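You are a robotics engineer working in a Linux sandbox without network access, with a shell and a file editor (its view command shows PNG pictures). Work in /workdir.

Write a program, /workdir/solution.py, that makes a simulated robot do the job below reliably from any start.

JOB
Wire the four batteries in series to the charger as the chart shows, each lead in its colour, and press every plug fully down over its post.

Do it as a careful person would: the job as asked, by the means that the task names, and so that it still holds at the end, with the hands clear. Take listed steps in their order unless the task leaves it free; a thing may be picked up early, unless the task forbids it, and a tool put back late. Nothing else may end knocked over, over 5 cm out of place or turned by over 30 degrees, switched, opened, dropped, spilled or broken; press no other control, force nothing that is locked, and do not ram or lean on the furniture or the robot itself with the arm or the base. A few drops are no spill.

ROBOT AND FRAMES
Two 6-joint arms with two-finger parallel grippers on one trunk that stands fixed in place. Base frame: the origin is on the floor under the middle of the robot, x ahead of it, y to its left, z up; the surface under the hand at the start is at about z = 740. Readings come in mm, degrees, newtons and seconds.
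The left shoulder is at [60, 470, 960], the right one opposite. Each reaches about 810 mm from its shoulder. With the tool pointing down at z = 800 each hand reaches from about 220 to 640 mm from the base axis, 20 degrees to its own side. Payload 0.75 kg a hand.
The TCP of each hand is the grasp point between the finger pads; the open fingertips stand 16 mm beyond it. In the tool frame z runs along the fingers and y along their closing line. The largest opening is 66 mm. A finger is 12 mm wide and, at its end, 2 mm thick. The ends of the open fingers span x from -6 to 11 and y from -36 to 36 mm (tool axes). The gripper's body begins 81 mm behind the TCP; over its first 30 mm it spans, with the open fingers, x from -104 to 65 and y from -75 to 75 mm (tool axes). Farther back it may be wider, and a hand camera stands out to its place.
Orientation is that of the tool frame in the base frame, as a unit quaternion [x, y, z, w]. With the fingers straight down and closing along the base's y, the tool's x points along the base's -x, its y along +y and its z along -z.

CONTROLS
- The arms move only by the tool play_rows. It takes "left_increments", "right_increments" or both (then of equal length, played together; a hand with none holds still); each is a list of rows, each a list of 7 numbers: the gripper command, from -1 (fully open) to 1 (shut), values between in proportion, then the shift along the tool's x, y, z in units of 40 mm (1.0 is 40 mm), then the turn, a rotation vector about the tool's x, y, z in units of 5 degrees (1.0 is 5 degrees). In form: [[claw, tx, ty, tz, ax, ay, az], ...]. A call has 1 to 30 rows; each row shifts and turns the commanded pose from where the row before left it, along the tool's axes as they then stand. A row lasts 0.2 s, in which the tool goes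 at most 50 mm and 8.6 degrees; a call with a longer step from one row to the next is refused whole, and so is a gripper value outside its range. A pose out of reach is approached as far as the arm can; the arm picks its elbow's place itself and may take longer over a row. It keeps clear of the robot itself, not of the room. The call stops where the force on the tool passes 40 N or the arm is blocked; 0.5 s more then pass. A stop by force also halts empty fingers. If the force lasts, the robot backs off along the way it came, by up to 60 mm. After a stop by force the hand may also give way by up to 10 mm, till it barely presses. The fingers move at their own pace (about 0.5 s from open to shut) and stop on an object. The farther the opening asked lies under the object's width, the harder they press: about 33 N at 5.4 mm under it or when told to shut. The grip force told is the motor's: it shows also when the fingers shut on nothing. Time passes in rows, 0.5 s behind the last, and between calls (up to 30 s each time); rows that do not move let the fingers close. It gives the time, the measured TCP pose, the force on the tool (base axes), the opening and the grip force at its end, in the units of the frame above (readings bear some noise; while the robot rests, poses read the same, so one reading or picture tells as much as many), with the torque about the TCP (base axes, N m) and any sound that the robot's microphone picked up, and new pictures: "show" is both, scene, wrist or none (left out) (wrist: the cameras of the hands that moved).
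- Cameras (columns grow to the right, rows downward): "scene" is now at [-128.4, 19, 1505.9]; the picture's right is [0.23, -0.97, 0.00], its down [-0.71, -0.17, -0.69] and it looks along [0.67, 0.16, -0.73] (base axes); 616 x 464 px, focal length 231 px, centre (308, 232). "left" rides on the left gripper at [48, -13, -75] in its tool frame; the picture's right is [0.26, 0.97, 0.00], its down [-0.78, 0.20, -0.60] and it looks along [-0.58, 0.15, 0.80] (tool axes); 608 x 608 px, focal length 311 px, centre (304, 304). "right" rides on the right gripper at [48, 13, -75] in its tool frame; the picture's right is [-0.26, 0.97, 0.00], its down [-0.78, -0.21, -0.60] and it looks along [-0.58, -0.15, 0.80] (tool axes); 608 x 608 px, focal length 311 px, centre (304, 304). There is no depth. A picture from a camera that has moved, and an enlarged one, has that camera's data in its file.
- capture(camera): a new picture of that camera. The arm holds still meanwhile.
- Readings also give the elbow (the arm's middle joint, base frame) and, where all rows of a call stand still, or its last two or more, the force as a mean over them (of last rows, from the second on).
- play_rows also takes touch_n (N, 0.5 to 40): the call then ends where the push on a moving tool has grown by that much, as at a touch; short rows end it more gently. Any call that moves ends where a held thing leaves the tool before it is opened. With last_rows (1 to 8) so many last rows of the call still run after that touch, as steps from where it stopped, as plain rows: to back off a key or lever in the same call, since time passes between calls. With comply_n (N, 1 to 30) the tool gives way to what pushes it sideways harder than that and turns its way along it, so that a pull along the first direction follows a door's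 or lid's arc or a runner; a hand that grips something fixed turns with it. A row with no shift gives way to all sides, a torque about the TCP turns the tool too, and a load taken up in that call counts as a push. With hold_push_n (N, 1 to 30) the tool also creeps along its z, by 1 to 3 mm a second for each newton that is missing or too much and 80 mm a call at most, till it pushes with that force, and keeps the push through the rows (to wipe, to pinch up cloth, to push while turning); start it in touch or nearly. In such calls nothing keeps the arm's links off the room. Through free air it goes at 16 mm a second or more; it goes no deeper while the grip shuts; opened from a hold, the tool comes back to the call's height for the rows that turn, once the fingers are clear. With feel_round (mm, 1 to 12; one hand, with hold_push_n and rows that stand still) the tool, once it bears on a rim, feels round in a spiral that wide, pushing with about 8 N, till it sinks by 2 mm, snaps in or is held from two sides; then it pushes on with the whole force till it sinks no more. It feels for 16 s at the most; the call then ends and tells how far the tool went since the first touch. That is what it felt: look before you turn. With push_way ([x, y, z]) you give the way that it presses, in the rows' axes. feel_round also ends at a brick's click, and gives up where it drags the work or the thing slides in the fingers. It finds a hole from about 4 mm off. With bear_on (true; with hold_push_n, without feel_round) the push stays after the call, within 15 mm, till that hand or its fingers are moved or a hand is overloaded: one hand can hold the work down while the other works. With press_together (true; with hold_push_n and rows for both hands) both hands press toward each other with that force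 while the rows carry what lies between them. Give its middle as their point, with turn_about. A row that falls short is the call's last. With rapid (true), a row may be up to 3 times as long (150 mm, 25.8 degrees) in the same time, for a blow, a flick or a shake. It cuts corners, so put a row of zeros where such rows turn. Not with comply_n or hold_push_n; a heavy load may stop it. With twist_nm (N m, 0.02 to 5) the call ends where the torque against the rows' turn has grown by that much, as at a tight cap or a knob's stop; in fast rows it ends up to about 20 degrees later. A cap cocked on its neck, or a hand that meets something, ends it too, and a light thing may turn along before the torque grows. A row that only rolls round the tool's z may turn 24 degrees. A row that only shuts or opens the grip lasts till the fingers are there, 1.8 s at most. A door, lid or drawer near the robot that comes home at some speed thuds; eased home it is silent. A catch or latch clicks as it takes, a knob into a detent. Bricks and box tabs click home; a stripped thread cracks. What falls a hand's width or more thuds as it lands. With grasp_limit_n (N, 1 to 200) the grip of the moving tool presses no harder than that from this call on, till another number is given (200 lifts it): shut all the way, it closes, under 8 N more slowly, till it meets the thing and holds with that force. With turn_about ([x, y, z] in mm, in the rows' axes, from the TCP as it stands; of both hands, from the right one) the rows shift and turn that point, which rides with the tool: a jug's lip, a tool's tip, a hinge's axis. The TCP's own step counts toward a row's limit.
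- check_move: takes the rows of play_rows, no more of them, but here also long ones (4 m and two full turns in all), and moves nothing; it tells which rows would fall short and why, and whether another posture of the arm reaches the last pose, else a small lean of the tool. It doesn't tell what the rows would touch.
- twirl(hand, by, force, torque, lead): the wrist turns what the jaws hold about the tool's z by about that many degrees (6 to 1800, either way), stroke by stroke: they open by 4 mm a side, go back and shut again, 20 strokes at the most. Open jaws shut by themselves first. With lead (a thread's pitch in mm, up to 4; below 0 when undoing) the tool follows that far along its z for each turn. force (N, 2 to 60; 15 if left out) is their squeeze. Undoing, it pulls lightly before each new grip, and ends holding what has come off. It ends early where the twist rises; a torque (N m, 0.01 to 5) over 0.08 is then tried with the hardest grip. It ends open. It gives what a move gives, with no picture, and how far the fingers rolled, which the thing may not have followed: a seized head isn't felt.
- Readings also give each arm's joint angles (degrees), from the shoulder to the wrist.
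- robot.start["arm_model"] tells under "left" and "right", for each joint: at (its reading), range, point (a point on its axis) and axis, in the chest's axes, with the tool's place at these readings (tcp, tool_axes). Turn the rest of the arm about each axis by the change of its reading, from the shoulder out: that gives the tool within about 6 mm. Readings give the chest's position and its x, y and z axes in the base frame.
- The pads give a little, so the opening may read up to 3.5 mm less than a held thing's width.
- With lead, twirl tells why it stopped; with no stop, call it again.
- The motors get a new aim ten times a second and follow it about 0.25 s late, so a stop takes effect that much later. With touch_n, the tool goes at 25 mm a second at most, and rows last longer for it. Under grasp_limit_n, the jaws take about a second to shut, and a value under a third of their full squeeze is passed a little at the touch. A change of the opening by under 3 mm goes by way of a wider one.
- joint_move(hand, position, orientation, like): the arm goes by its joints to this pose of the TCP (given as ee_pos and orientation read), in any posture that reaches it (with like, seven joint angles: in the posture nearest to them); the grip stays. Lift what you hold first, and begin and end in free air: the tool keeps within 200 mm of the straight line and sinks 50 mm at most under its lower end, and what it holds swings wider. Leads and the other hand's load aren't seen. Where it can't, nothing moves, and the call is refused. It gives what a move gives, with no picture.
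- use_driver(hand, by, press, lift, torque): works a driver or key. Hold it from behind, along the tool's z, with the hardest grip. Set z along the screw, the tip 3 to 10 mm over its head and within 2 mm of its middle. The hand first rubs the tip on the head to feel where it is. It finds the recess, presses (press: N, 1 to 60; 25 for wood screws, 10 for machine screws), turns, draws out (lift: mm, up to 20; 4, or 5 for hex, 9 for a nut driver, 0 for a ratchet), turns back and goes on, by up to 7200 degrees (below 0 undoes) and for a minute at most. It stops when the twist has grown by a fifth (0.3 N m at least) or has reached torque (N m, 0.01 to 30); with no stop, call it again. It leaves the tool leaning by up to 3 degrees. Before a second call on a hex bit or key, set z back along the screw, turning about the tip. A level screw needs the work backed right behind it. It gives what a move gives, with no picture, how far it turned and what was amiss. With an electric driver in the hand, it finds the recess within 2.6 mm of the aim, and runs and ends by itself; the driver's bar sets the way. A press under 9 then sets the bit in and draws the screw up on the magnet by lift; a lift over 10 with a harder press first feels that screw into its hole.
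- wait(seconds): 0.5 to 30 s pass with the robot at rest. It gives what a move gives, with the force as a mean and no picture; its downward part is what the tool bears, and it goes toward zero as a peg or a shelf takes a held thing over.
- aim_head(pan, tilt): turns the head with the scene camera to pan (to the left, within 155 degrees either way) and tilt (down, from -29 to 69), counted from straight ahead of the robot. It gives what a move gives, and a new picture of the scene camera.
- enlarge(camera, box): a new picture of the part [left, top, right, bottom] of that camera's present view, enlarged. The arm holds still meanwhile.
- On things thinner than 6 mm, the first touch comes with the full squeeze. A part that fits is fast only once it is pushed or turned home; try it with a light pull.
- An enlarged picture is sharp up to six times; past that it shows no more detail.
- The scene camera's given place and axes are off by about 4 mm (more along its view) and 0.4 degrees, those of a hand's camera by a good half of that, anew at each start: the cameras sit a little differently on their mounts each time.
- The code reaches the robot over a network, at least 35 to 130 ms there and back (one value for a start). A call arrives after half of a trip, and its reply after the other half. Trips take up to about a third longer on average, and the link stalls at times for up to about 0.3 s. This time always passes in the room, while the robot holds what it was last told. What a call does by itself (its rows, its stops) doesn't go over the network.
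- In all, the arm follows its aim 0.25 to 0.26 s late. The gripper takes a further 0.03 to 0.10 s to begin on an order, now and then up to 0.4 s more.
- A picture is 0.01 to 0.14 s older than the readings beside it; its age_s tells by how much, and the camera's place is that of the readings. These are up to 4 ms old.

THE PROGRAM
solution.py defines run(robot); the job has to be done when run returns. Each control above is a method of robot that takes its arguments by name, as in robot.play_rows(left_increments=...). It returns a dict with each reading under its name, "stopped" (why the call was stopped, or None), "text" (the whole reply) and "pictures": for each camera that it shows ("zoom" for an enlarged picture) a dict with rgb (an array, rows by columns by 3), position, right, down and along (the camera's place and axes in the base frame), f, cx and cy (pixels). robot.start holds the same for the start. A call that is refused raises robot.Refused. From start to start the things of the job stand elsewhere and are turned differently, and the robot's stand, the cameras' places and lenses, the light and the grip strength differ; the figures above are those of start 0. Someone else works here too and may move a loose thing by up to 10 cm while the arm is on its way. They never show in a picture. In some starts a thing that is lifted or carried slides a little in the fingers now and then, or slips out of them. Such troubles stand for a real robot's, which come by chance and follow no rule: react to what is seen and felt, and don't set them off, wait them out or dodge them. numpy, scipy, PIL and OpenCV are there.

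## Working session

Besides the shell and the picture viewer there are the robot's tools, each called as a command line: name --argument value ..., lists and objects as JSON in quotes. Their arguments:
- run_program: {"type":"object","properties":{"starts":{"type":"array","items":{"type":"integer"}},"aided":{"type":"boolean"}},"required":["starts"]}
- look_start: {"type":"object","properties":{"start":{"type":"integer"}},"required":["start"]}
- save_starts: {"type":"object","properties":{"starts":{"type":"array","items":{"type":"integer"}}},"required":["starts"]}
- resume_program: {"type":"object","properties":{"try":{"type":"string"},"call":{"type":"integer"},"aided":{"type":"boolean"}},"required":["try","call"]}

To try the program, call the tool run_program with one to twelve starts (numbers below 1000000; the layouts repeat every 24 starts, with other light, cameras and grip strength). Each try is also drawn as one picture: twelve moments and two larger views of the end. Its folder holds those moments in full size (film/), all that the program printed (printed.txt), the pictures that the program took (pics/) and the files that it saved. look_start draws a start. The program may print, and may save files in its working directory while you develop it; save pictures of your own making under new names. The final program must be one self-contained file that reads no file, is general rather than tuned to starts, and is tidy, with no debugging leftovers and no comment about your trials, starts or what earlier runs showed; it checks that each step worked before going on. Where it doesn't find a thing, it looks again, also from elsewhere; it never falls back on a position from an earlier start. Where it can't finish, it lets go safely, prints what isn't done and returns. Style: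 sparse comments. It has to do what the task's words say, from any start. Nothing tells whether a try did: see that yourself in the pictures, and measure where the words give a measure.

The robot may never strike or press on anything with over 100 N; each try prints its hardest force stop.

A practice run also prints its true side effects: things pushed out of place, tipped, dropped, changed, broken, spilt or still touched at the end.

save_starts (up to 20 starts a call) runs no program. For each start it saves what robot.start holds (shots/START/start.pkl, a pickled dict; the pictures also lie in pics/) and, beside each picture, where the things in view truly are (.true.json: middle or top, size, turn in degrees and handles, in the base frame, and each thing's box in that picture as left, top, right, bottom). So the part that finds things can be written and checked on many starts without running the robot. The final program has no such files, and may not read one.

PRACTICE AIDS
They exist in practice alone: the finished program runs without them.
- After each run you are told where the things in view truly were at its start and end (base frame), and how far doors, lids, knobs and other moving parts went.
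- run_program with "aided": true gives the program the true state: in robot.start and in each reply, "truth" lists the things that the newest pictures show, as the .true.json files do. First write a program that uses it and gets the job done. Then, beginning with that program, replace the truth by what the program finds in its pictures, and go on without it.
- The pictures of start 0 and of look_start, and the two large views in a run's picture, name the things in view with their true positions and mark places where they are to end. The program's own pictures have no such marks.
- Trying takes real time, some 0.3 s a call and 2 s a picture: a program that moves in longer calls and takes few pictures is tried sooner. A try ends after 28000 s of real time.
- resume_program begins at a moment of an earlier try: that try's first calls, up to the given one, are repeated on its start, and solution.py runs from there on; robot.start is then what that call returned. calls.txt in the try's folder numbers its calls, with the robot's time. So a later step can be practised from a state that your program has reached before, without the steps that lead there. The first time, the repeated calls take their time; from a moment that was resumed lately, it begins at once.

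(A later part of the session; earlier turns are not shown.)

```bash
cd /workdir && cat job.py
```

```text
# ---------------------------------------------------------------- the job

def hovering(hand, height):
    return shifted(hand, height * unit(UP - hand[:3, 2]))


class Job:
    def __init__(self, robot):
        self.robot = robot
        self.arms = [Arm(robot, 'left'), Arm(robot, 'right')]
        self.home = {}  # post -> the plug on it
        self.plugs = []
        self.rack = self.bench = self.planner = None

    def undone(self):
        return [post for _, *posts in CHART for post in posts if not (post in self.home and self.home[post].firm)]

    # ------------------------------------------------------------ looking

    def overview(self):
        """The bench from the head, joined from three enlarged pictures."""
        head = self.head
        far, near = head.project(np.array([[660, 0, TABLE + 140], [250, 0, TABLE]]))
        top, bottom = int(far[1]), int(near[1])
        width = min(int(np.ceil((bottom - top) * head.w / head.h)), head.w // 3)
        lefts = (head.w - 3 * width) // 2 + width * np.arange(3)
        tiles = [self.robot.enlarge(camera='scene', box=[int(x), top, int(x + width), bottom])['pictures']['zoom']
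                 for x in lefts]
        return View({**tiles[0], 'rgb': np.hstack([tile['rgb'] for tile in tiles])})

    def prepare(self):
        """Find the rack, and learn where the fingers and the hands truly are."""
        self.head = View(self.robot.aim_head(pan=0, tilt=50)['pictures']['scene'])
        for arm in self.arms:
            arm.find_fingers(self.robot.start['pictures'][arm.side])
        firsts = [arm.view(self.robot.start['pictures'][arm.side]) for arm in self.arms]
        for arm in self.arms:
            arm.park()
        view = self.overview()
        seen = find_rack(view)
        self.rack = turned(heading(seen[:3, 0]), view.on_plane(view.project(seen[:3, 3]), TABLE))
        self.levelled = self.rack @ inv(seen) @ view.T
        for arm, first in zip(self.arms, firsts):
            arm.find_rack(first, self.rack, 45)
        self.planner = Planner(self.arms, self.rack)
        return view

    def survey(self, view=None):
        for arm in self.arms:
            arm.park()
        view = self.bench = view or self.overview()
        view.T = self.levelled
        for post, plug in list(self.home.items()):
            plug.mate = None
            proud = standing_proud(view, plug)
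            if proud is None:
                del self.home[post]
            elif plug.proud is None:
                plug.proud = proud
            elif proud > plug.proud + 2.5:
                plug.firm = False
        open_ends = [self.home[a] if a in self.home else self.home[b] for _, a, b in CHART
                     if (a in self.home) != (b in self.home)]
        loose = []
        for colour in ('red', 'yellow', 'black'):
            missing = sum(post not in self.home for c, *posts in CHART if c == colour for post in posts)
            if missing:
                loose += loose_plugs(view, self.rack, colour, missing)
        pair_up(view, loose + open_ends)
        self.plugs = list(self.home.values()) + loose
        self.planner.update(self.plugs)
        log('survey', *('%s%s%.2f/%.0f%s' % (p.colour[0], p.at[:2].round().astype(int), p.share, angle(p.pose[:3, 2], UP), '' if p.mate else '?') for p in loose))
        for p in loose:
            if p.mate and p.mate.post: log('  FREE', p.mate.post, 'D %.0f az %.0f' % (norm((p.at - p.mate.at)[:2]), heading(p.at - p.mate.at)), desc(p.pose))

    def inspect(self, arm, plug):
        """Look at a plug from above it, and settle which way it lies."""
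        view = arm.look()
        if plug.post:
            return self.bearings(arm, view, plug.post, 45)
        scale = view.scale(plug.at)
        expected = view.project(plug.at)
        allowed = cv2.circle(np.zeros_like(view.hidden), tuple(map(int, expected)), int(45 * scale), 1, -1)
        spots = blobs(view, plug.colour, 11 * scale, allowed)
        if not spots:
            raise Retry(f'the {plug.colour} plug is no longer where it was')
        spot = min(spots, key=lambda uv: norm(uv - expected))
        centre = view.eye + view.ray(spot) * norm(plug.at - view.eye)
        plug.sights = plug.sights[:1] + plug.sights[1:][-1:] + [(view, centre)]
        poses, share = fit_plug(*zip(*plug.sights), plug.colour)
        log('  inspect %.2f' % share, desc(poses[-1]), 'off', poses[-1][:3, 3] - plug.at)
        if share < 0.35 or norm(poses[-1][:3, 3] - plug.at) > 28:
            raise Retry(f'the {plug.colour} plug is no longer where it was')
        plug.pose[:3, :3] = poses[-1][:3, :3]
        plug.pose[2, 3] = resting_height(plug.pose)
        arm.shift(plug.at - poses[-1][:3, 3])

    def bearings(self, arm, view, post, span):
        view.hidden |= view.mask(*(apply(p.pose, PLUG) for p in self.home.values()), grow=2)
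        if not any(arm.find_rack(view, self.rack, s, (*POSTS[post], TOP)) for s in (span, 60)):
            raise Retry('the rack is not in sight')

    def see_held(self, arm, view, colour):
        """Follow the plug in the fingers, where it may have slid or turned."""
        parts, last = plug_parts(colour), arm.hand @ arm.held
        (seen,), ((hits, n),) = fit([view], parts, [last], (2, 5), (12, 8, 5, 3, 2, 2), joined=True)
        if hits < 0.62 * n:
            starts = [align(view, parts, arm.hand @ turned(0, back=a) @ arm.held, 40) for a in (-30, -15, 0, 15, 30)]
            fits = [fit([view], parts, [last], (5, 15), (12, 8, 5, 3, 2, 2), starts=[T], joined=True) for T in starts]
            (seen,), ((hits, n),) = max(fits, key=lambda found: found[1][0] @ [1, -0.62])
        held = inv(arm.hand) @ seen
        log('  held', held[:3, 3], held[:3, 2] * 57.3, '%.0f/%.0f' % (hits, n))
        if hits >= 0.62 * n:
            arm.held = held
        view.hidden |= view.mask(*(apply(arm.hand @ arm.held, P) for P in (PLUG, BOOT)), grow=2)

    def sight(self, plan, span=0):
        """The held plug in the frame of its seat, as the hand's camera sees the two."""
        arm = plan.arm
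        view = arm.look()
        self.see_held(arm, view, plan.plug.colour)
        self.bearings(arm, view, plan.post, span)
        D = inv(frame(p=plan.goal[:3, 3])) @ arm.hand @ arm.held
        log('  foot', apply(D, (0, 0, -15)) + [0, 0, 15], 'lean', D[:2, 2] * 57.3, 'F', arm.force)
        return D

    # ------------------------------------------------------------ choosing

    def above(self, plug):
        """The loose leads that lie on this plug's lead."""
        return [p for p in self.plugs if p.mate and not p.post and not p.mate.post and p not in (plug, plug.mate)
                and lies_under(self.bench, plug, p)]

    def choose(self):
        planner = self.planner
        for plug in self.home.values():
            if not plug.firm:
                return planner.again(plug)
        colour, *posts = next(link for link in CHART if not all(post in self.home for post in link[1:]))
        for post, other in (posts, posts[::-1]):
            if post in self.home:
                mate = self.home[post].mate
                plan = planner.second(mate, other) if mate else cheapest([])
                if mate and plan.cost > 11:
                    stand = planner.stand(mate, other)
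                    log('  second %.1f stand %.1f' % (plan.cost, stand.cost))
                    if stand.cost < min(plan.cost + 2, 20):
                        return stand
                return plan if plan.cost < 17 else planner.first(self.home[post], post, other)
        ends = [p for p in self.plugs if p.colour == colour and not p.post]
        free = [p for p in ends if not (p.mate and self.above(p))]
        orders = [(a, b) for a, b in (posts, posts[::-1]) if POSTS[a][0] <= 0]
        plans = [planner.first(p, *order) for p in free for order in orders]
        for plan in plans:
            # Leads are used up from the right, as the posts are.
            plan.cost += (plan.plug.at[1] + (plan.plug.mate or plan.plug).at[1]) / 300 if colour == 'yellow' else 0
        plan = cheapest(plans)
        if plan.cost < 20:
            return plan
        if free:
            plans = [planner.aside(p, planner.post(posts[0]) * [0.72, 0.7, 1]) for p in free]
        else:
            plans = [planner.aside(p, (p.at + p.mate.at) / 2) for end in ends for p in self.above(end)]
        plan = cheapest(plans)
        if plan.cost == np.inf:
            raise Retry(f'no way to take a {colour} lead')
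        return plan

    # ------------------------------------------------------------ handling

    def approach(self):
        """Go above the next plug and look, till the look bears the plan out."""
        plan = self.choose()
        for _ in range(5):
            arm, plug = plan.arm, plan.plug
            log('PLAN', arm.side, plug.colour, desc(plug.pose), '->', plan.post or plan.goal[:3, 3], 'boot %.0f' % yaw(plan.goal), 'cost %.1f' % plan.cost, 'grip az %.0f tilt %.0f' % (heading(-plan.grip[:3, 0]), np.degrees(np.arcsin(-plan.grip[2, 0]))), arm.joints(plug.pose @ plan.grip).round())
            for other in self.arms:
                if other is not arm:
                    other.park()
            arm.claw = OPEN_CLAW
            arm.travel(hovering(plug.pose @ plan.grip, 70))
            self.inspect(arm, plug)
            plan = self.choose()
            if plan.arm is arm and plan.plug is plug and gap(arm.hand, plug.pose @ plan.grip)[1] < 22:
                return plan
        raise Retry(f'no good view of the {plug.colour} plug')

    def pick(self, plan):
        arm, plug = plan.arm, plan.plug
        parts = plug_parts(plug.colour)
        for height in (28, 0, 0, 0, 0):
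            arm.move(hovering(plug.pose @ plan.grip, height), step=10)
            view = arm.look()
            if plug.post:
                self.bearings(arm, view, plug.post, 20)
            else:
                (seen,), ((hits, n),) = fit([view], parts, [plug.pose], (6, 3), (14, 10, 8, 5, 3, 2, 2),
                                            starts=[align(view, parts, plug.pose, 25)], joined=True)
                if hits < 0.35 * n:
                    raise Retry(f'lost sight of the {plug.colour} plug')
                arm.shift(plug.at - seen[:3, 3])
                plug.pose[:3, :3] = seen[:3, :3]
            miss = (inv(plug.pose @ plan.grip) @ arm.hand)[:3, 3]
            log('  near', height, plug.post or '%.0f/%.0f' % (hits, n), desc(plug.pose), 'miss', miss)
            if not height and norm(miss * [1, 0.5, 1]) < 3:
                break
        arm.grip(1)
        log('  width', arm.width)
        if not 17 < arm.width < 25:
            raise Retry(f'the fingers missed the {plug.colour} plug')
        arm.held = inv(arm.hand) @ plug.pose
        arm.held[:3, :3] = swing(arm.held[:3, 2], arm.held[:3, 2] * [1, 0, 1]) @ arm.held[:3, :3]
        arm.held[1, 3] = 0
        arm.trail = [arm.hand]

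    def lift(self, plan):
        arm, plug = plan.arm, plan.plug
        if plug.post:
            del self.home[plug.post]
            plug.post, plug.firm = None, False
            arm.move(shifted(arm.hand, UP * 8), step=2, push=-10)
        arm.move(shifted(arm.hand, UP * 35), step=8)
        self.see_held(arm, arm.look(), plug.colour)

    def lay(self, plan, end, landing):
        """Lift the lead till its free plug hangs, set that down and draw it along till the held one is at end."""
        arm, plug = plan.arm, plan.plug
        start = arm.hand
        tail = plug.mate.at if plug.mate else plug.at + plug.pose[:3, 0] * 180
        back = unit((plug.at - tail) * [1, 1, 0])
        radius = min(norm(plug.at - tail), 205)
        rise = [tail + radius * (back * np.cos(a) + UP * np.sin(a)) for a in np.radians((25, 42, 60, 77))]
        rise = [p for p in rise if p[2] > start[2, 3]] + [np.append((tail + 45 * back)[:2], TABLE + HANG)]
        lift = [arm.within_reach(frame(start[:3, :3], p)) for p in rise]

        def holding(p):
            return arm.within_reach(frame(plan.goal[:3, :3], p) @ inv(arm.held))

        over = (plan.goal[:3, 3] + toward(yaw(plan.goal)) * (landing - 50))[:2]
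        arm.move(*lift, *arm.sweep(lift[-1], holding(np.append(over, TABLE + HANG))), step=25)
        self.see_held(arm, arm.look(), plug.colour)
        arm.move(*(holding(p) for p in np.linspace(np.append(over, TABLE + 220), end, 5)), step=14)

    def carry(self, plan):
        """Take a lead's second plug up and round the first, to above its post."""
        arm, anchor = plan.arm, plan.plug.mate.at
        start, end = arm.hand, shifted(plan.goal, UP * 70) @ inv(arm.held)
        out, to = start[:3, 3] - anchor, end[:3, 3] - anchor
        way = unit(out * [1, 1, 0])
        lift = [frame(start[:3, :3], anchor + way * min(s, out @ way) + UP * h) for s, h in ((160, -10), (125, 80))]
        lift = [arm.within_reach(T) for T in lift if T[2, 3] > start[2, 3]] or [start]
        out = lift[-1][:3, 3] - anchor

        def track(t):
            flat = toward(heading(out) + t * wrap(heading(to) - heading(out)))
            return anchor + flat * ((1 - t) * norm(out[:2]) + t * norm(to[:2])) + UP * ((1 - t) * out[2] + t * to[2])

        arm.move(*lift, *arm.sweep(lift[-1], end, track), step=18)

    def mount(self, plan):
        """Lower the held plug over the tip of its post."""
        arm = plan.arm

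        def lower(height, aim, span=0):
            arm.move(shifted(plan.goal, (*aim, height)) @ inv(arm.held), step=6)
            return apply(self.sight(plan, span), (0, 0, -15)) - (*aim, -15)

        self.sight(plan, 45)
        for aim in [(0, 0)] * 3 + [(2.5, 0), (-2.5, 0), (0, 2.5), (0, -2.5)]:
            lower(31, aim, 25)
            lower(24, aim)
            if norm(lower(18.5, aim)[:2]) < 2.5 and lower(7, aim)[2] < 11.5:
                return
        raise Retry(f'the {plan.plug.colour} plug does not go onto {plan.post}')

    def insert(self, plan):
        """Push the held plug down its post as far as the fingers' friction allows."""
        arm, plug = plan.arm, plan.plug
        plug.pose, plug.post = turned(yaw(arm.hand @ arm.held), plan.goal[:3, 3]), plan.post
        self.home[plan.post] = plug
        arm.sink((plan.goal @ inv(arm.held))[:3, :3], arm.held[:3, 3], plug.at, (2, 4, 6, 8, 10), 1.0)
        arm.let_go(NARROW_CLAW)

    def see_posted(self, arm, plug):
        """The pose of a plug on its post, which may lean and stand proud."""
        view = arm.look()
        hidden = view.hidden.copy()
        self.bearings(arm, view, plug.post, 20)
        view.hidden = hidden
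        seen = on_post(view, plug)
        if seen is None:
            del self.home[plug.post]
            raise Retry(f'the {plug.colour} plug did not stay on {plug.post}')
        return seen

    def press(self, arm, plug):
        """Press on top of a plug with shut fingers, and see and feel that it is fully down."""
        R = arm.hand[:3, :3]
        tip = FINGER[0 if R[2, 0] > 0 else 2] * [1, 0, 1]
        top = plug.at + 15 * UP
        for force in (20, 27):
            arm.move(frame(R, top + 14 * UP - R @ tip), step=10)
            arm.grip(1)
            seen = self.see_posted(arm, plug)
            arm.move(frame(R, apply(seen, (0, 0, 17)) - R @ tip), step=4)
            arm.sink(R, tip, top, (4, 8, 13, force))
            seen = self.see_posted(arm, plug)
            felt = apply(arm.hand, tip) - top
            log('  press', felt, 'F', arm.force)
            plug.pose, plug.proud = turned(yaw(seen), plug.at), None
            plug.firm = -3 < felt[2] < 2.2 and norm(seen[:3, 3] - plug.at) < 4
            arm.move(arm.hand)
            if plug.firm:
                break
        arm.move(hovering(arm.hand, 30), step=15)
        if not plug.firm:
            raise Retry(f'the {plug.colour} plug does not go fully down on {plug.post}')

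    def step(self):
        plan = self.approach()
        arm, plug = plan.arm, plan.plug
        if plug.post and not plug.firm:
            return self.press(arm, plug)
        self.pick(plan)
        self.lift(plan)
        anchored = plug.mate and plug.mate.post
        if plan.post and anchored:
            self.carry(plan)
        elif plan.post:
            self.lay(plan, apply(plan.goal, (20, 0, 40)), self.planner.landing(plan.post, yaw(plan.goal)))
        elif anchored:
            arm.move(*arm.sweep(arm.hand, shifted(plan.goal, UP * 30) @ inv(arm.held)))
        else:
            self.lay(plan, plan.goal[:3, 3] + UP * 20, SPAN + 40)
        if plan.post:
            checkpoint('mount', self, plan)
            self.mount(plan)
            self.insert(plan)
            self.press(arm, plug)
        else:
            arm.move(shifted(plan.goal, UP * 8) @ inv(arm.held), step=8)
            arm.move(plan.goal @ inv(arm.held), step=4)
            arm.let_go()
            arm.move(hovering(arm.hand, 40), step=10)

    def recover(self):
        """Put back what is held by the way it came, and raise the hands."""
        for arm in self.arms:
            trail, arm.held = arm.trail if arm.held is not None and arm.width > 12 else [], None
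            if trail:
                arm.move(shifted(arm.hand, UP * 25), *(T for T in trail[::-1] if T[2, 3] > TABLE + SEAT + 25), *trail[1::-1])
            if gap(arm.hand, arm.rest)[0] > 50:
                arm.let_go()
                arm.move(arm.within_reach(hovering(arm.hand, 40)), step=10)
            arm.resume()


def run(robot):
    robot = Counting(robot)
    if RESUME:
        job, = restore(RESUME, robot)
    else:
        job = Job(robot)
        job.survey(job.prepare())
    troubles = 0
    for _ in range(STEPS):
        checkpoint('step', job)
        if not job.undone() or troubles > 3:
            break
        try:
            job.step()
        except Retry as trouble:
            print('Starting the step anew:', trouble)
            log('RETRY', trouble)
            troubles += 1
            job.recover()
        job.survey()
    print('Not done:', job.undone())
```

```bash
cd /workdir && cat sm.sh lg.sh pk.py lib2.py t13.py; ls runs | tail -40
```

```text
# sm.sh glob : one line per event
for d in runs/$1; do echo "== $d"; grep -E 'PLAN|RETRY|FREE|second|TRAILS|margin|press|posted' $d/log.txt | sed 's/  */ /g;s/\[ /[/g;s/ \]/]/g;s/\.\([] ]\)/\1/g' | cut -c1-${2:-170}; done
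# lg.sh [run glob] : compact log of the last (or given) run
d=$(ls -d runs/${1:-*} | tail -1); grep -v 'CAL\|   rack' $d/log.txt | sed 's/  */ /g;s/\[ /[/g;s/ \]/]/g'
# pk.py run cols scale ids... : montage of chosen pictures (wrist ones turned upright)
import sys,glob
from mont import *
d=glob.glob('runs/'+sys.argv[1])[-1];fs=[glob.glob(d+'/pics/%03d_*.png'%int(i))[0] for i in sys.argv[4:]]
ims=[cv2.imread(f) for f in fs]
mont([cv2.rotate(i,cv2.ROTATE_180)[170:560,90:520] if i.shape[0]==608 else i for i in ims],int(sys.argv[2]),'viz/a.png',float(sys.argv[3]),sys.argv[4:])
import glob,sys,os
os.chdir('/workdir')
exec(''.join(open(f).read() for f in 'vis.py dev.py model.py see.py kin.py arm.py plan.py job.py'.split()))
from mont import mont
def ck(pat): return restore(sorted(glob.glob('runs/'+pat))[-1],None)
def crop(view,T,size=220,R=38):
    x,y=view.project(T[:3,3]); r=R*view.scale(T[:3,3]); k=size/(2*r)
    M=np.array([[k,0,size/2-k*x],[0,k,size/2-k*y]])
    im=cv2.warpAffine(np.clip(view.rgb[:,:,::-1]**0.75*175,0,255).astype(np.uint8),M,(size,size),flags=cv2.INTER_CUBIC)
    f=lambda P:(view.project(apply(T,P))@M[:,:2].T+M[:,2]).astype(np.int32)
    cv2.polylines(im,[f(lathe([(11,15)]))],True,(255,0,0),1)
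    cv2.polylines(im,[f(lathe([(11,-15)]))],True,(0,160,0),1)
    cv2.polylines(im,[f([[11,0,-3],[21,0,-3]])],False,(255,0,255),2)
    return im
exec(open('lib2.py').read())
DEBUG=int(sys.argv[1])
ims=[];lab=[]
for f in sorted(glob.glob('runs/02[67]*/ck_*.pkl')):
    st=restore(f,None); job=st[0]
    if 'mount' in f: todo=[st[1].plug] if st[1].plug.mate and st[1].plug.mate.post else []
    else: todo=[p for p in job.plugs if not p.post and p.mate and p.mate.post]
    for p in todo:
        t=time.time(); print(f[5:8],f[-14:-4],'old',desc(p.pose))
        poses,share=fit_plug(*zip(*p.sights),p.colour,p.mate.at)
        print('    new',desc(poses[0]),'%.2f'%share,'%.1fs'%(time.time()-t))
        for (v,_),T in zip(p.sights,poses): ims.append(crop(v,T)); lab.append(f[-14:-4])
mont(ims[:30],6,'viz/a.png',1.0,lab)
007_start0
008_start0
009_start0
010_start0
011_start0
012_start10
012_start19
012_start20
012_start23
012_start3
013_start26
013_start29
013_start31
013_start38
013_start43
013_start47
014_start26
015_start26
016_start26
017_start26
017_start29
018_start26
019_start26
019_start29
019_start43
020_start26
020_start29
021_start26
021_start29
021_start38
022_start26
023_start26
024_start26
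025_start26
026_start26
027_start26
028_start26
029_start26
030_start26
031_start26
```

View /workdir/start0/pics/000_scene.png

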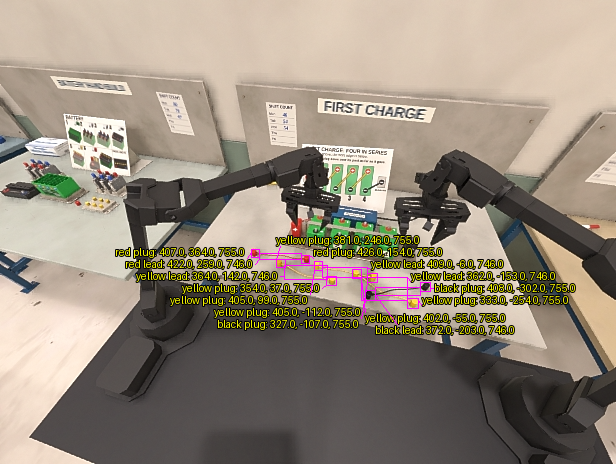

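```bash
cd /workdir && sh sm.sh '027*' 200; grep -c . runs/027*/log.txt; tail -5 runs/027*/calls.txt; ls runs/027*
```

```text
== runs/027_start26
 6 PLAN right black p[378 -244.7 755.4] tilt 2 boot -56/2 -> 4 - boot -100 cost 0.3 grip az 180 tilt 30 [21 44 98 32 51 -131]
 37 posted 4 - [0.3 0.6 -1.3] lean [2 4.3] 47/60 core 1.00
 43 posted 4 - [0.7 1.4 -2.2] lean [-0.7 -0.2] 36/48 core 1.00
 43 press [-0.9 1.8 -0.9] F [0.5 1.1 26.9]
 49 FREE 4 - D 184 az -100 p[479.4 -326 752.5] tilt 84 boot 35/44
 49 second 11.3 stand 11.0
 49 PLAN right black p[479.4 -326 752.5] tilt 84 boot 35/44 -> [426.1 -290.3 758.9] boot 40 cost 11.0 grip az 130 tilt 55 [34 46 96 -52 41 -58]
 52 PLAN right black p[479.4 -326 751.6] tilt 92 boot 35/56 -> charger - boot -170 cost 7.2 grip az -140 tilt 55 [4 61 69 30 73 36]
 89 posted charger - [2.1 2.6 -0] lean [-3.3 -1.6] 63/77 core 1.00
 95 posted charger - [1.6 1.4 -1.5] lean [-2.1 -1.3] 52/60 core 1.00
 95 press [-2.1 -0 -0.2] F [-3.2 -2.1 20.4]
 101 PLAN right yellow p[370 -179.5 755.3] tilt 2 boot 87/0 -> 3 - boot -140 cost 2.6 grip az 180 tilt 30 [52 58 69 -24 78 154]
 138 posted 3 - [-0.4 -0.2 -0.8] lean [-0.4 -0.1] 81/101 core 1.00
 144 posted 3 - [-0.4 -0.2 -0.6] lean [-0.3 -0.1] 70/84 core 1.00
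 144 press [-1 -1.1 -0.2] F [2.5 1.4 16.1]
 150 FREE 3 - D 162 az -132 p[401.8 -170.3 754.6] tilt 105 boot 34/10
 150 second 13.9 stand 11.9
 150 PLAN right yellow p[401.8 -170.3 754.6] tilt 105 boot 34/10 -> [381.2 -157.8 759.1] boot 40 cost 11.9 grip az -90 tilt 65 [23 54 87 49 55 36]
 157 RETRY the fingers missed the yellow plug
 163 FREE 3 - D 167 az -132 p[397.5 -173.1 754.6] tilt 105 boot 32/15
 163 second 12.9 stand 10.8
 163 PLAN right yellow p[397.5 -173.1 754.6] tilt 105 boot 32/15 -> [381.2 -157.8 759.1] boot 40 cost 10.8 grip az -100 tilt 65 [23 54 85 45 59 42]
 207 posted 4 + [-0.4 -2 0.8] lean [-0.7 0.1] 104/142 core 1.00
 213 posted 4 + [-0.2 -1.3 0.1] lean [-0.6 1.6] 87/127 core 1.00
 213 press [0.1 -0.4 0.9] F [9.9 2.3 32.9]
 220 PLAN left yellow p[387 158.2 755.3] tilt 2 boot -74/-0 -> 2 - boot -130 cost 7.2 grip az 70 tilt 35 [-55 42 104 70 29 -119]
 229 margin 0.9712414517131946 [-61 56 21 14 76 -38]
 249 posted 2 - [-0.4 0.2 -0.1] lean [-0.1 -0.4] 93/113 core 1.00
 255 posted 2 - [-0.4 0.3 -0.5] lean [-0.1 -0.1] 79/98 core 1.00
 255 press [-2.1 0.6 -0.3] F [-7.2 5.3 29.3]
 261 FREE 2 - D 188 az -124 p[405.2 -111.1 751.1] tilt 90 boot 21/36
 261 second 16.2 stand 15.5
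 261 PLAN right yellow p[405.2 -111.1 751.1] tilt 90 boot 21/36 -> [401.7 -83.5 759.1] boot 70 cost 15.5 grip az -120 tilt 60 [34 51 86 42 40 66]
 263 second inf stand 14.6
 279 FREE 2 - D 174 az -132 p[393.1 -83.7 755.3] tilt 2 boot 44/1
 279 PLAN right yellow p[393.1 -83.7 755.3] tilt 2 boot 44/1 -> 3 + boot 150 cost 3.9 grip az -90 tilt 40 [65 67 55 -45 78 127]
 309 posted 3 + [-0.2 0.1 -0.6] lean [-0.3 2] 88/119 core 1.00
 315 posted 3 + [-0.1 0.1 -0.9] lean [0.6 1.5] 80/109 core 1.00
 315 press [-0.2 -0.3 -0] F [3.3 0.6 22]
 321 PLAN left yellow p[329.8 255.6 755.3] tilt 2 boot -94/-0 -> 1 - boot -150 cost 6.9 grip az 180 tilt 30 [-50 46 94 20 62 -154]
 332 RETRY the left arm stopped: stopped in row 10 (left hand): the held thing left the tool; the commanded pose is now the measured one
 340 PLAN left yellow p[298.5 273.1 755.2] tilt 1 boot -84/-0 -> 1 - boot -150 cost 7.1 grip az 170 tilt 30 [-52 43 102 20 59 -156]
 370 posted 1 - [-0.4 -0.1 -0.4] lean [-0 0.5] 79/96 core 1.00
 376 posted 1 - [-0.3 -0.1 -0.4] lean [0.2 0.3] 68/80 core 1.00
 376 press [-0.8 -0.1 -0.6] F [-8.9 8.6 23.1]
 382 FREE 1 - D 186 az -153 p[343.5 56.5 757.4] tilt 15 boot 20/-13
 382 PLAN left yellow p[343.5 56.5 757.4] tilt 15 boot 20/-13 -> 2 + boot 160 cost 5.1 grip az 180 tilt 40 [-37 74 47 -51 88 138]
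 385 PLAN left yellow p[343.5 56.5 753.2] tilt 81 boot 33/81 -> 2 + boot 160 cost 1.9 grip az 180 tilt 40 [-71 60 74 47 56 55]
 386 RETRY the left arm stopped: out of reach
 394 FREE 1 - D 184 az -153 p[345.1 56.9 754.4] tilt 75 boot -130/-73
 394 PLAN left yellow p[345.1 56.9 754.4] tilt 75 boot -130/-73 -> 2 + boot -70 cost 6.7 grip az -10 tilt 50 [-65 56 73 28 51 76]
 397 second 18.8 stand inf
 397 PLAN left yellow p[509.5 140.2 850] tilt 0 boot -150/0 -> 1 - boot -150 cost 5.9 grip az 180 tilt 30 [-46 54 57 28 64 -91]
 400 second 18.5 stand inf
 430 posted 1 - [-0.2 -0.2 -0] lean [1.4 0.2] 84/100 core 1.00
 436 posted 1 - [-0.4 -0.2 -0.4] lean [-0.4 0.2] 69/83 core 1.00
 436 press [-0.6 0 -0.4] F [8.1 -5.8 17.2]
 442 FREE 1 - D 169 az -152 p[359.8 61.5 753.4] tilt 80 boot -111/-75
 442 second 17.9 stand 12.0
 442 PLAN right yellow p[359.8 61.5 753.4] tilt 80 boot -111/-75 -> [380.8 32.2 756.7] boot 60 cost 12.0 grip az -10 tilt 40 [72 66 60 -58 43 -89]
 445 second 14.8 stand 17.0
 445 PLAN left yellow p[359.8 61.5 752.6] tilt 84 boot -81/-56 -> 2 + boot 40 cost 14.8 grip az -40 tilt 45 [-69 61 67 40 63 69]
 451 RETRY the left arm stopped: out of reach
 459 FREE 1 - D 172 az -153 p[357.2 61.2 757.5] tilt 17 boot 35/-16
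520
455 822.7 s play_rows
456 825.7 s play_rows
457 825.7 s enlarge
458 825.8 s enlarge
459 825.8 s enlarge
calls.txt
ck_0006_step.pkl
ck_0019_mount.pkl
ck_0049_step.pkl
ck_0064_mount.pkl
ck_0101_step.pkl
ck_0119_mount.pkl
ck_0150_step.pkl
ck_0163_step.pkl
ck_0174_mount.pkl
ck_0220_step.pkl
ck_0232_mount.pkl
ck_0261_step.pkl
ck_0279_step.pkl
ck_0291_mount.pkl
ck_0321_step.pkl
ck_0340_step.pkl
ck_0353_mount.pkl
ck_0382_step.pkl
ck_0394_step.pkl
ck_0442_step.pkl
ck_0459_step.pkl
film.png
log.txt
printed.txt
solution.py
```

```bash
cd /workdir && awk 'NR>1{d=$2-p; printf "%s:%.1f%s ", $1, d, substr($4,1,1)} {p=$2}' runs/027*/calls.txt | cut -c1-2600; echo; sh lg.sh '027*' | sed -n '1,75p' | cut -c1-150
```

```text
2:4.5p 3:3.8p 4:0.0e 5:0.1e 6:0.1e 7:22.7p 8:3.0p 9:0.8p 10:2.5p 11:0.7p 12:1.5p 13:0.8p 14:1.6p 15:1.8p 16:0.7p 17:5.9p 18:0.7p 19:4.9p 20:0.8p 21:2.2p 22:0.7p 23:1.6p 24:0.7p 25:1.3p 26:0.8p 27:1.5p 28:0.7p 29:1.6p 30:1.2p 31:1.1p 32:1.2p 33:1.0p 34:1.5p 35:1.6p 36:1.5p 37:0.8p 38:1.9p 39:1.1p 40:1.0p 41:1.0p 42:0.9p 43:0.8p 44:1.3p 45:1.2p 46:4.2p 47:0.0e 48:0.1e 49:0.1e 50:10.2p 51:1.0p 52:0.7p 53:7.1p 54:6.5p 55:0.8p 56:2.4p 57:0.8p 58:1.5p 59:0.7p 60:1.7p 61:1.8p 62:0.7p 63:6.7p 64:2.6p 65:0.9p 66:2.6p 67:0.8p 68:1.5p 69:0.8p 70:1.4p 71:0.8p 72:1.7p 73:0.8p 74:1.8p 75:0.7p 76:1.6p 77:0.8p 78:1.3p 79:0.8p 80:1.4p 81:0.8p 82:1.5p 83:1.2p 84:1.1p 85:1.0p 86:1.5p 87:1.6p 88:1.5p 89:0.8p 90:2.1p 91:1.2p 92:0.9p 93:1.0p 94:1.2p 95:0.7p 96:1.5p 97:1.2p 98:4.8p 99:0.0e 100:0.1e 101:0.1e 102:17.2p 103:2.0p 104:0.7p 105:3.1p 106:0.8p 107:1.4p 108:0.8p 109:1.0p 110:0.8p 111:1.0p 112:0.8p 113:1.6p 114:1.8p 115:0.8p 116:6.6p 117:3.0p 118:0.7p 119:4.9p 120:0.8p 121:2.1p 122:0.8p 123:1.6p 124:0.8p 125:1.5p 126:0.7p 127:1.5p 128:0.8p 129:1.5p 130:1.1p 131:1.2p 132:1.2p 133:1.1p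 134:1.0p 135:1.6p 136:1.5p 137:1.6p 138:0.8p 139:1.5p 140:1.0p 141:1.0p 142:0.9p 143:1.1p 144:0.8p 145:1.5p 146:1.2p 147:4.6p 148:0.1e 149:0.0e 150:0.1e 151:7.3p 152:0.8p 153:2.0p 154:0.8p 155:1.5p 156:0.7p 157:1.7p 158:1.6p 159:1.5p 160:5.1p 161:0.0e 162:0.1e 163:0.0e 164:9.2p 165:0.8p 166:2.0p 167:0.8p 168:1.5p 169:0.7p 170:1.7p 171:1.8p 172:0.7p 173:6.7p 174:2.4p 175:0.9p 176:2.5p 177:0.8p 178:1.6p 179:0.7p 180:1.3p 181:0.7p 182:1.5p 183:0.8p 184:1.7p 185:0.8p 186:1.3p 187:0.8p 188:1.3p 189:0.8p 190:1.7p 191:0.8p 192:1.6p 193:0.8p 194:1.4p 195:0.8p 196:1.2p 197:0.7p 198:1.6p 199:0.8p 200:1.4p 201:1.1p 202:1.2p 203:0.9p 204:1.6p 205:1.4p 206:1.5p 207:0.8p 208:2.1p 209:1.2p 210:0.9p 211:1.0p 212:0.9p 213:0.8p 214:1.7p 215:1.1p 216:6.6p 217:1.0p 218:0.1e 219:0.0e 220:0.1e 221:13.7p 222:0.8p 223:2.4p 224:0.7p 225:1.4p 226:0.8p 227:1.7p 228:1.7p 229:0.8p 230:6.2p 231:0.7p 232:4.8p 233:0.9p 234:2.2p 235:0.8p 236:1.3p 237:0.8p 238:1.5p 239:0.7p 240:1.7p 241:0.7p 242:1.5p 243:1.2p 244:1.2p 245:0.9p 246:1.6p 247:1.3p 248:1.6p 249:0.8p 250:1.8p 251:1.2p 252:0.9p 253:1.2p 254:1.2p 255:0.7p 256:1.7p 257:1.1p 258:4.6p 259:0.1e 260:0.0e 261:0.1e 262:8.2p 263:0.8p 264:2.4p 265:0.8p 266:1.5p 267:0.7p 268:1.7p 269:1.8p 270:0.8p 271:4.3p 272:1.3p 273:1.4p 274:1.6p 275:1.6p 276:6.6p 277:0.1e 278:0.0e 279:0.1e 280:9.2p 281:0.8p 282:0.7p 283:2.9p 284:0.7p 285:1.4p 286:0.8p 287:1.8p 288:1.8p 289:0.7p 290:6.7p 291:1.6p 292:0.8p 293:2.6p 294:0.8p 295:1.5p 296:0.8p 297:1.3p 298:0.8p 299:1.5p 300:0.7p 301:1.5p 30

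 1 tips left [1.7 -0.9 -0.] [[251.2 388.]]
 1 tips right [1.5 -0.9 -1.1] [[262.2 405.]]
 6 survey r[443 376]0.80/4 r[432 157]0.77/2 y[330 256]0.81/2 y[306 37]0.81/1 y[370 -179]0.79/2 y[435 -56]0.79/2 y[387 158]0.79/2 y[372 40]0.78/2 b[378
 6 PLAN right black p[378. -244.7 755.4] tilt 2 boot -56/2 -> 4 - boot -100 cost 0.3 grip az 180 tilt 30 [21. 44. 98. 32. 51. -131.]
 9 inspect 0.78 p[378.2 -239.2 752.1] tilt 2 boot -56/2 off [0.2 5.5 -3.3]
 11 near 28 79/97 p[378. -244.7 755.3] tilt 2 boot -53/2 miss [-7.7 -1.5 -26.8]
 13 near 0 75/110 p[378. -244.7 755.3] tilt 1 boot -52/1 miss [-0.3 -1.7 -0.8]
 14 width 21.0
 16 held [2.3 -0. 9.] [-23.7 -0.3 -52.2] 54/76
 18 held [2.4 0.1 8.9] [-22.9 -0.8 -52.5] 53/75
 20 held [2.3 -0. 8.9] [-23.9 -0.5 -52.1] 50/74
 20 foot [-2.5 -24.4 37.] lean [0.3 1.] F [-8.1 -5.1 -0.3]
 22 held [2.4 0.1 8.8] [-23.2 -0.8 -52.4] 57/74
 22 foot [-0.2 -0.1 30.2] lean [-0.1 -0.7] F [-8. -4.5 1.6]
 24 held [2.4 0.1 8.8] [-23.2 -0.6 -52.4] 55/74
 24 foot [0.3 1.2 24.3] lean [-0.2 -0.1] F [-7.8 -4.6 -0.2]
 26 held [2.5 0.1 8.8] [-21.9 -0.1 -53.] 47/73
 26 foot [-1. 1.4 17.] lean [-0.7 -1.3] F [1.3 0.6 3.3]
 28 held [3.3 0.3 7.8] [-15.6 1.1 -55.1] 45/76
 28 foot [0.4 0.7 8.9] lean [-0.1 -0.1] F [-12.3 -8.7 2.1]
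 29 sink 2 [0.2 0.4 5.4] [0.7 0.5 6.5]
 30 sink 4 [0.5 0.6 4.] [-3.1 -2.4 10.5]
 31 sink 6 [0.2 0.5 3.4] [0.9 0.2 12.9]
 32 sink 8 [-0.1 -0.4 -1.4] [0.8 -0.8 11.1]
 37 posted 4 - [0.3 0.6 -1.3] lean [2. 4.3] 47/60 core 1.00
 39 sink 4 [-1.1 1.4 0.6] [12.2 8.2 1.5]
 40 sink 8 [-1.1 1.2 0.4] [-4.3 -1.3 9.2]
 41 sink 13 [-0.8 1.2 0.2] [-5.8 -2.4 15.9]
 42 sink 20 [-0.7 1.2 0.1] [0.6 1.6 26.3]
 43 posted 4 - [0.7 1.4 -2.2] lean [-0.7 -0.2] 36/48 core 1.00
 43 press [-0.9 1.8 -0.9] F [0.5 1.1 26.9]
 49 proud 4 - -1.3 [-0.7 -0.1 -0.7] [24.6 41.] core 0.99
 49 survey r[443 376]0.80/3 r[432 157]0.78/2 y[330 256]0.81/2 y[306 37]0.81/1 y[387 158]0.79/2 y[435 -56]0.79/2 y[370 -180]0.79/2 y[372 40]0.78/2 b[47
 49 FREE 4 - D 184 az -100 p[479.4 -326. 752.5] tilt 84 boot 35/44
 49 second 11.3 stand 11.0
 49 PLAN right black p[479.4 -326. 752.5] tilt 84 boot 35/44 -> [426.1 -290.3 758.9] boot 40 cost 11.0 grip az 130 tilt 55 [34. 46. 96. -52. 41. -58.]
 52 inspect 0.78 p[482.9 -325. 746.] tilt 92 boot 35/56 off [3.6 1.1 -6.5]
 52 PLAN right black p[479.4 -326. 751.6] tilt 92 boot 35/56 -> charger - boot -170 cost 7.2 grip az -140 tilt 55 [4. 61. 69. 30. 73. 36.]
 55 inspect 0.77 p[483.2 -328.3 748.8] tilt 90 boot 37/59 off [3.8 -2.3 -2.8]
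 57 near 28 77/89 p[479.4 -326. 751.1] tilt 88 boot 41/59 miss [7.9 -0. -25.2]
 59 near 0 96/113 p[479.4 -326. 751.1] tilt 89 boot 39/58 miss [0.4 1.1 -0.4]
 60 width 20.9
 62 held [2.1 -0. 8.3] [-44.8 -0.5 -35.8] 58/73
 65 held [2. -0.1 8.6] [-44.4 -1. -36.2] 58/75
 65 foot [4.5 -3.9 70.2] lean [-0. -1.] F [10.3 2.6 -3.2]
 67 held [2.1 -0.1 8.4] [-44.5 -1.3 -36.1] 58/76
 67 foot [-0.3 0.5 32.5] lean [-0.2 -0.1] F [2. -0.2 3.6]
 69 held [2.1 -0.1 8.4] [-44.4 -1.3 -36.2] 58/75
 69 foot [-1.8 1.3 23.9] lean [0.4 -0.1] F [-6.7 -1.6 2.8]
 71 held [2. -0.1 8.7] [-44.1 -1. -36.6] 58/77
 71 foot [2.2 -1. 19.4] lean [-1. -0.3] F [-1.5 -1.2 3.6]
 73 held [2. -0.2 8.6] [-44.4 -1.3 -36.2] 48/76
 73 foot [3.1 -1.3 13.] lean [-0. -0.] F [-8.9 -3.8 8.2]
 75 held [2.1 -0.1 8.3] [-44.8 -1.5 -35.7] 59/76
 75 foot [-0.1 1.7 32.7] lean [0.2 0.3] F [2.7 2. -5.1]
 77 held [2. -0.1 8.4] [-44.7 -1.3 -35.8] 59/75
 77 foot [-3.1 0.7 21.1] lean [0.3 0.2] F [1.1 0.1 1.9]
 79 held [2.2 -0.1 8.2] [-44.6 -1.1 -36.] 49/73
 79 foot [-0.4 -0.6 16.4] lean [0. -0.1] F [-4.7 -1.9 3.]
 81 held [2.5 -0.1 8.] [-43.5 -1.8 -37.2] 47/75
 81 foot [0.4 0.8 8.7] lean [-0.6 -1.6] F [2.1 -0.9 5.8]
 82 sink 2 [-0.3 0.9 7.9] [11.4 3.2 -1.8]
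 83 sink 4 [-0.6 -0.2 4.9] [1.3 -0.4 7.6]
 84 sink 6 [0.2 0.6 1.] [-2.6 -1.4 9.1]
 89 posted charger - [2.1 2.6 -0.] lean [-3.3 -1.6] 63/77 core 1.00
 91 sink 4 [0.3 1.4 -0.1] [3.3 1.4 6.7]
 92 sink 8 [-0.5 1.3 -0.2] [1.4 0.5 9.2]
 93 sink 13 [-1.7 1.3 -0.7] [-0.7 0.3 13.9]
 94 sink 20 [-1.2 0.9 -0.9] [-3.5 -1.1 19.6]
 95 posted charger - [1.6 1.4 -1.5] lean [-2.1 -1.3] 52/60 core 1.00
 95 press [-2.1 -0. -0.2] F [-3.2 -2.1 20.4]
 101 proud 4 - -1.3 [-0.8 -0.1 -0.6] [24.8 41.] core 0.99
 101 proud charger - -1.4 [-0.5 0.1 -1.] [18.4 38.] core 0.99
 101 survey r[443 376]0.80/3 r[432 157]0.78/2 y[306 37]0.81/1 y[330 256]0.81/2 y[370 -180]0.79/2 y[435 -56]0.79/2 y[387 158]0.79/2 y[372 40]0.78/2
 101 PLAN right yellow p[370. -179.5 755.3] tilt 2 boot 87/0 -> 3 - boot -140 cost 2.6 grip az 180 tilt 30 [52. 58. 69. -24. 78. 154.]
```

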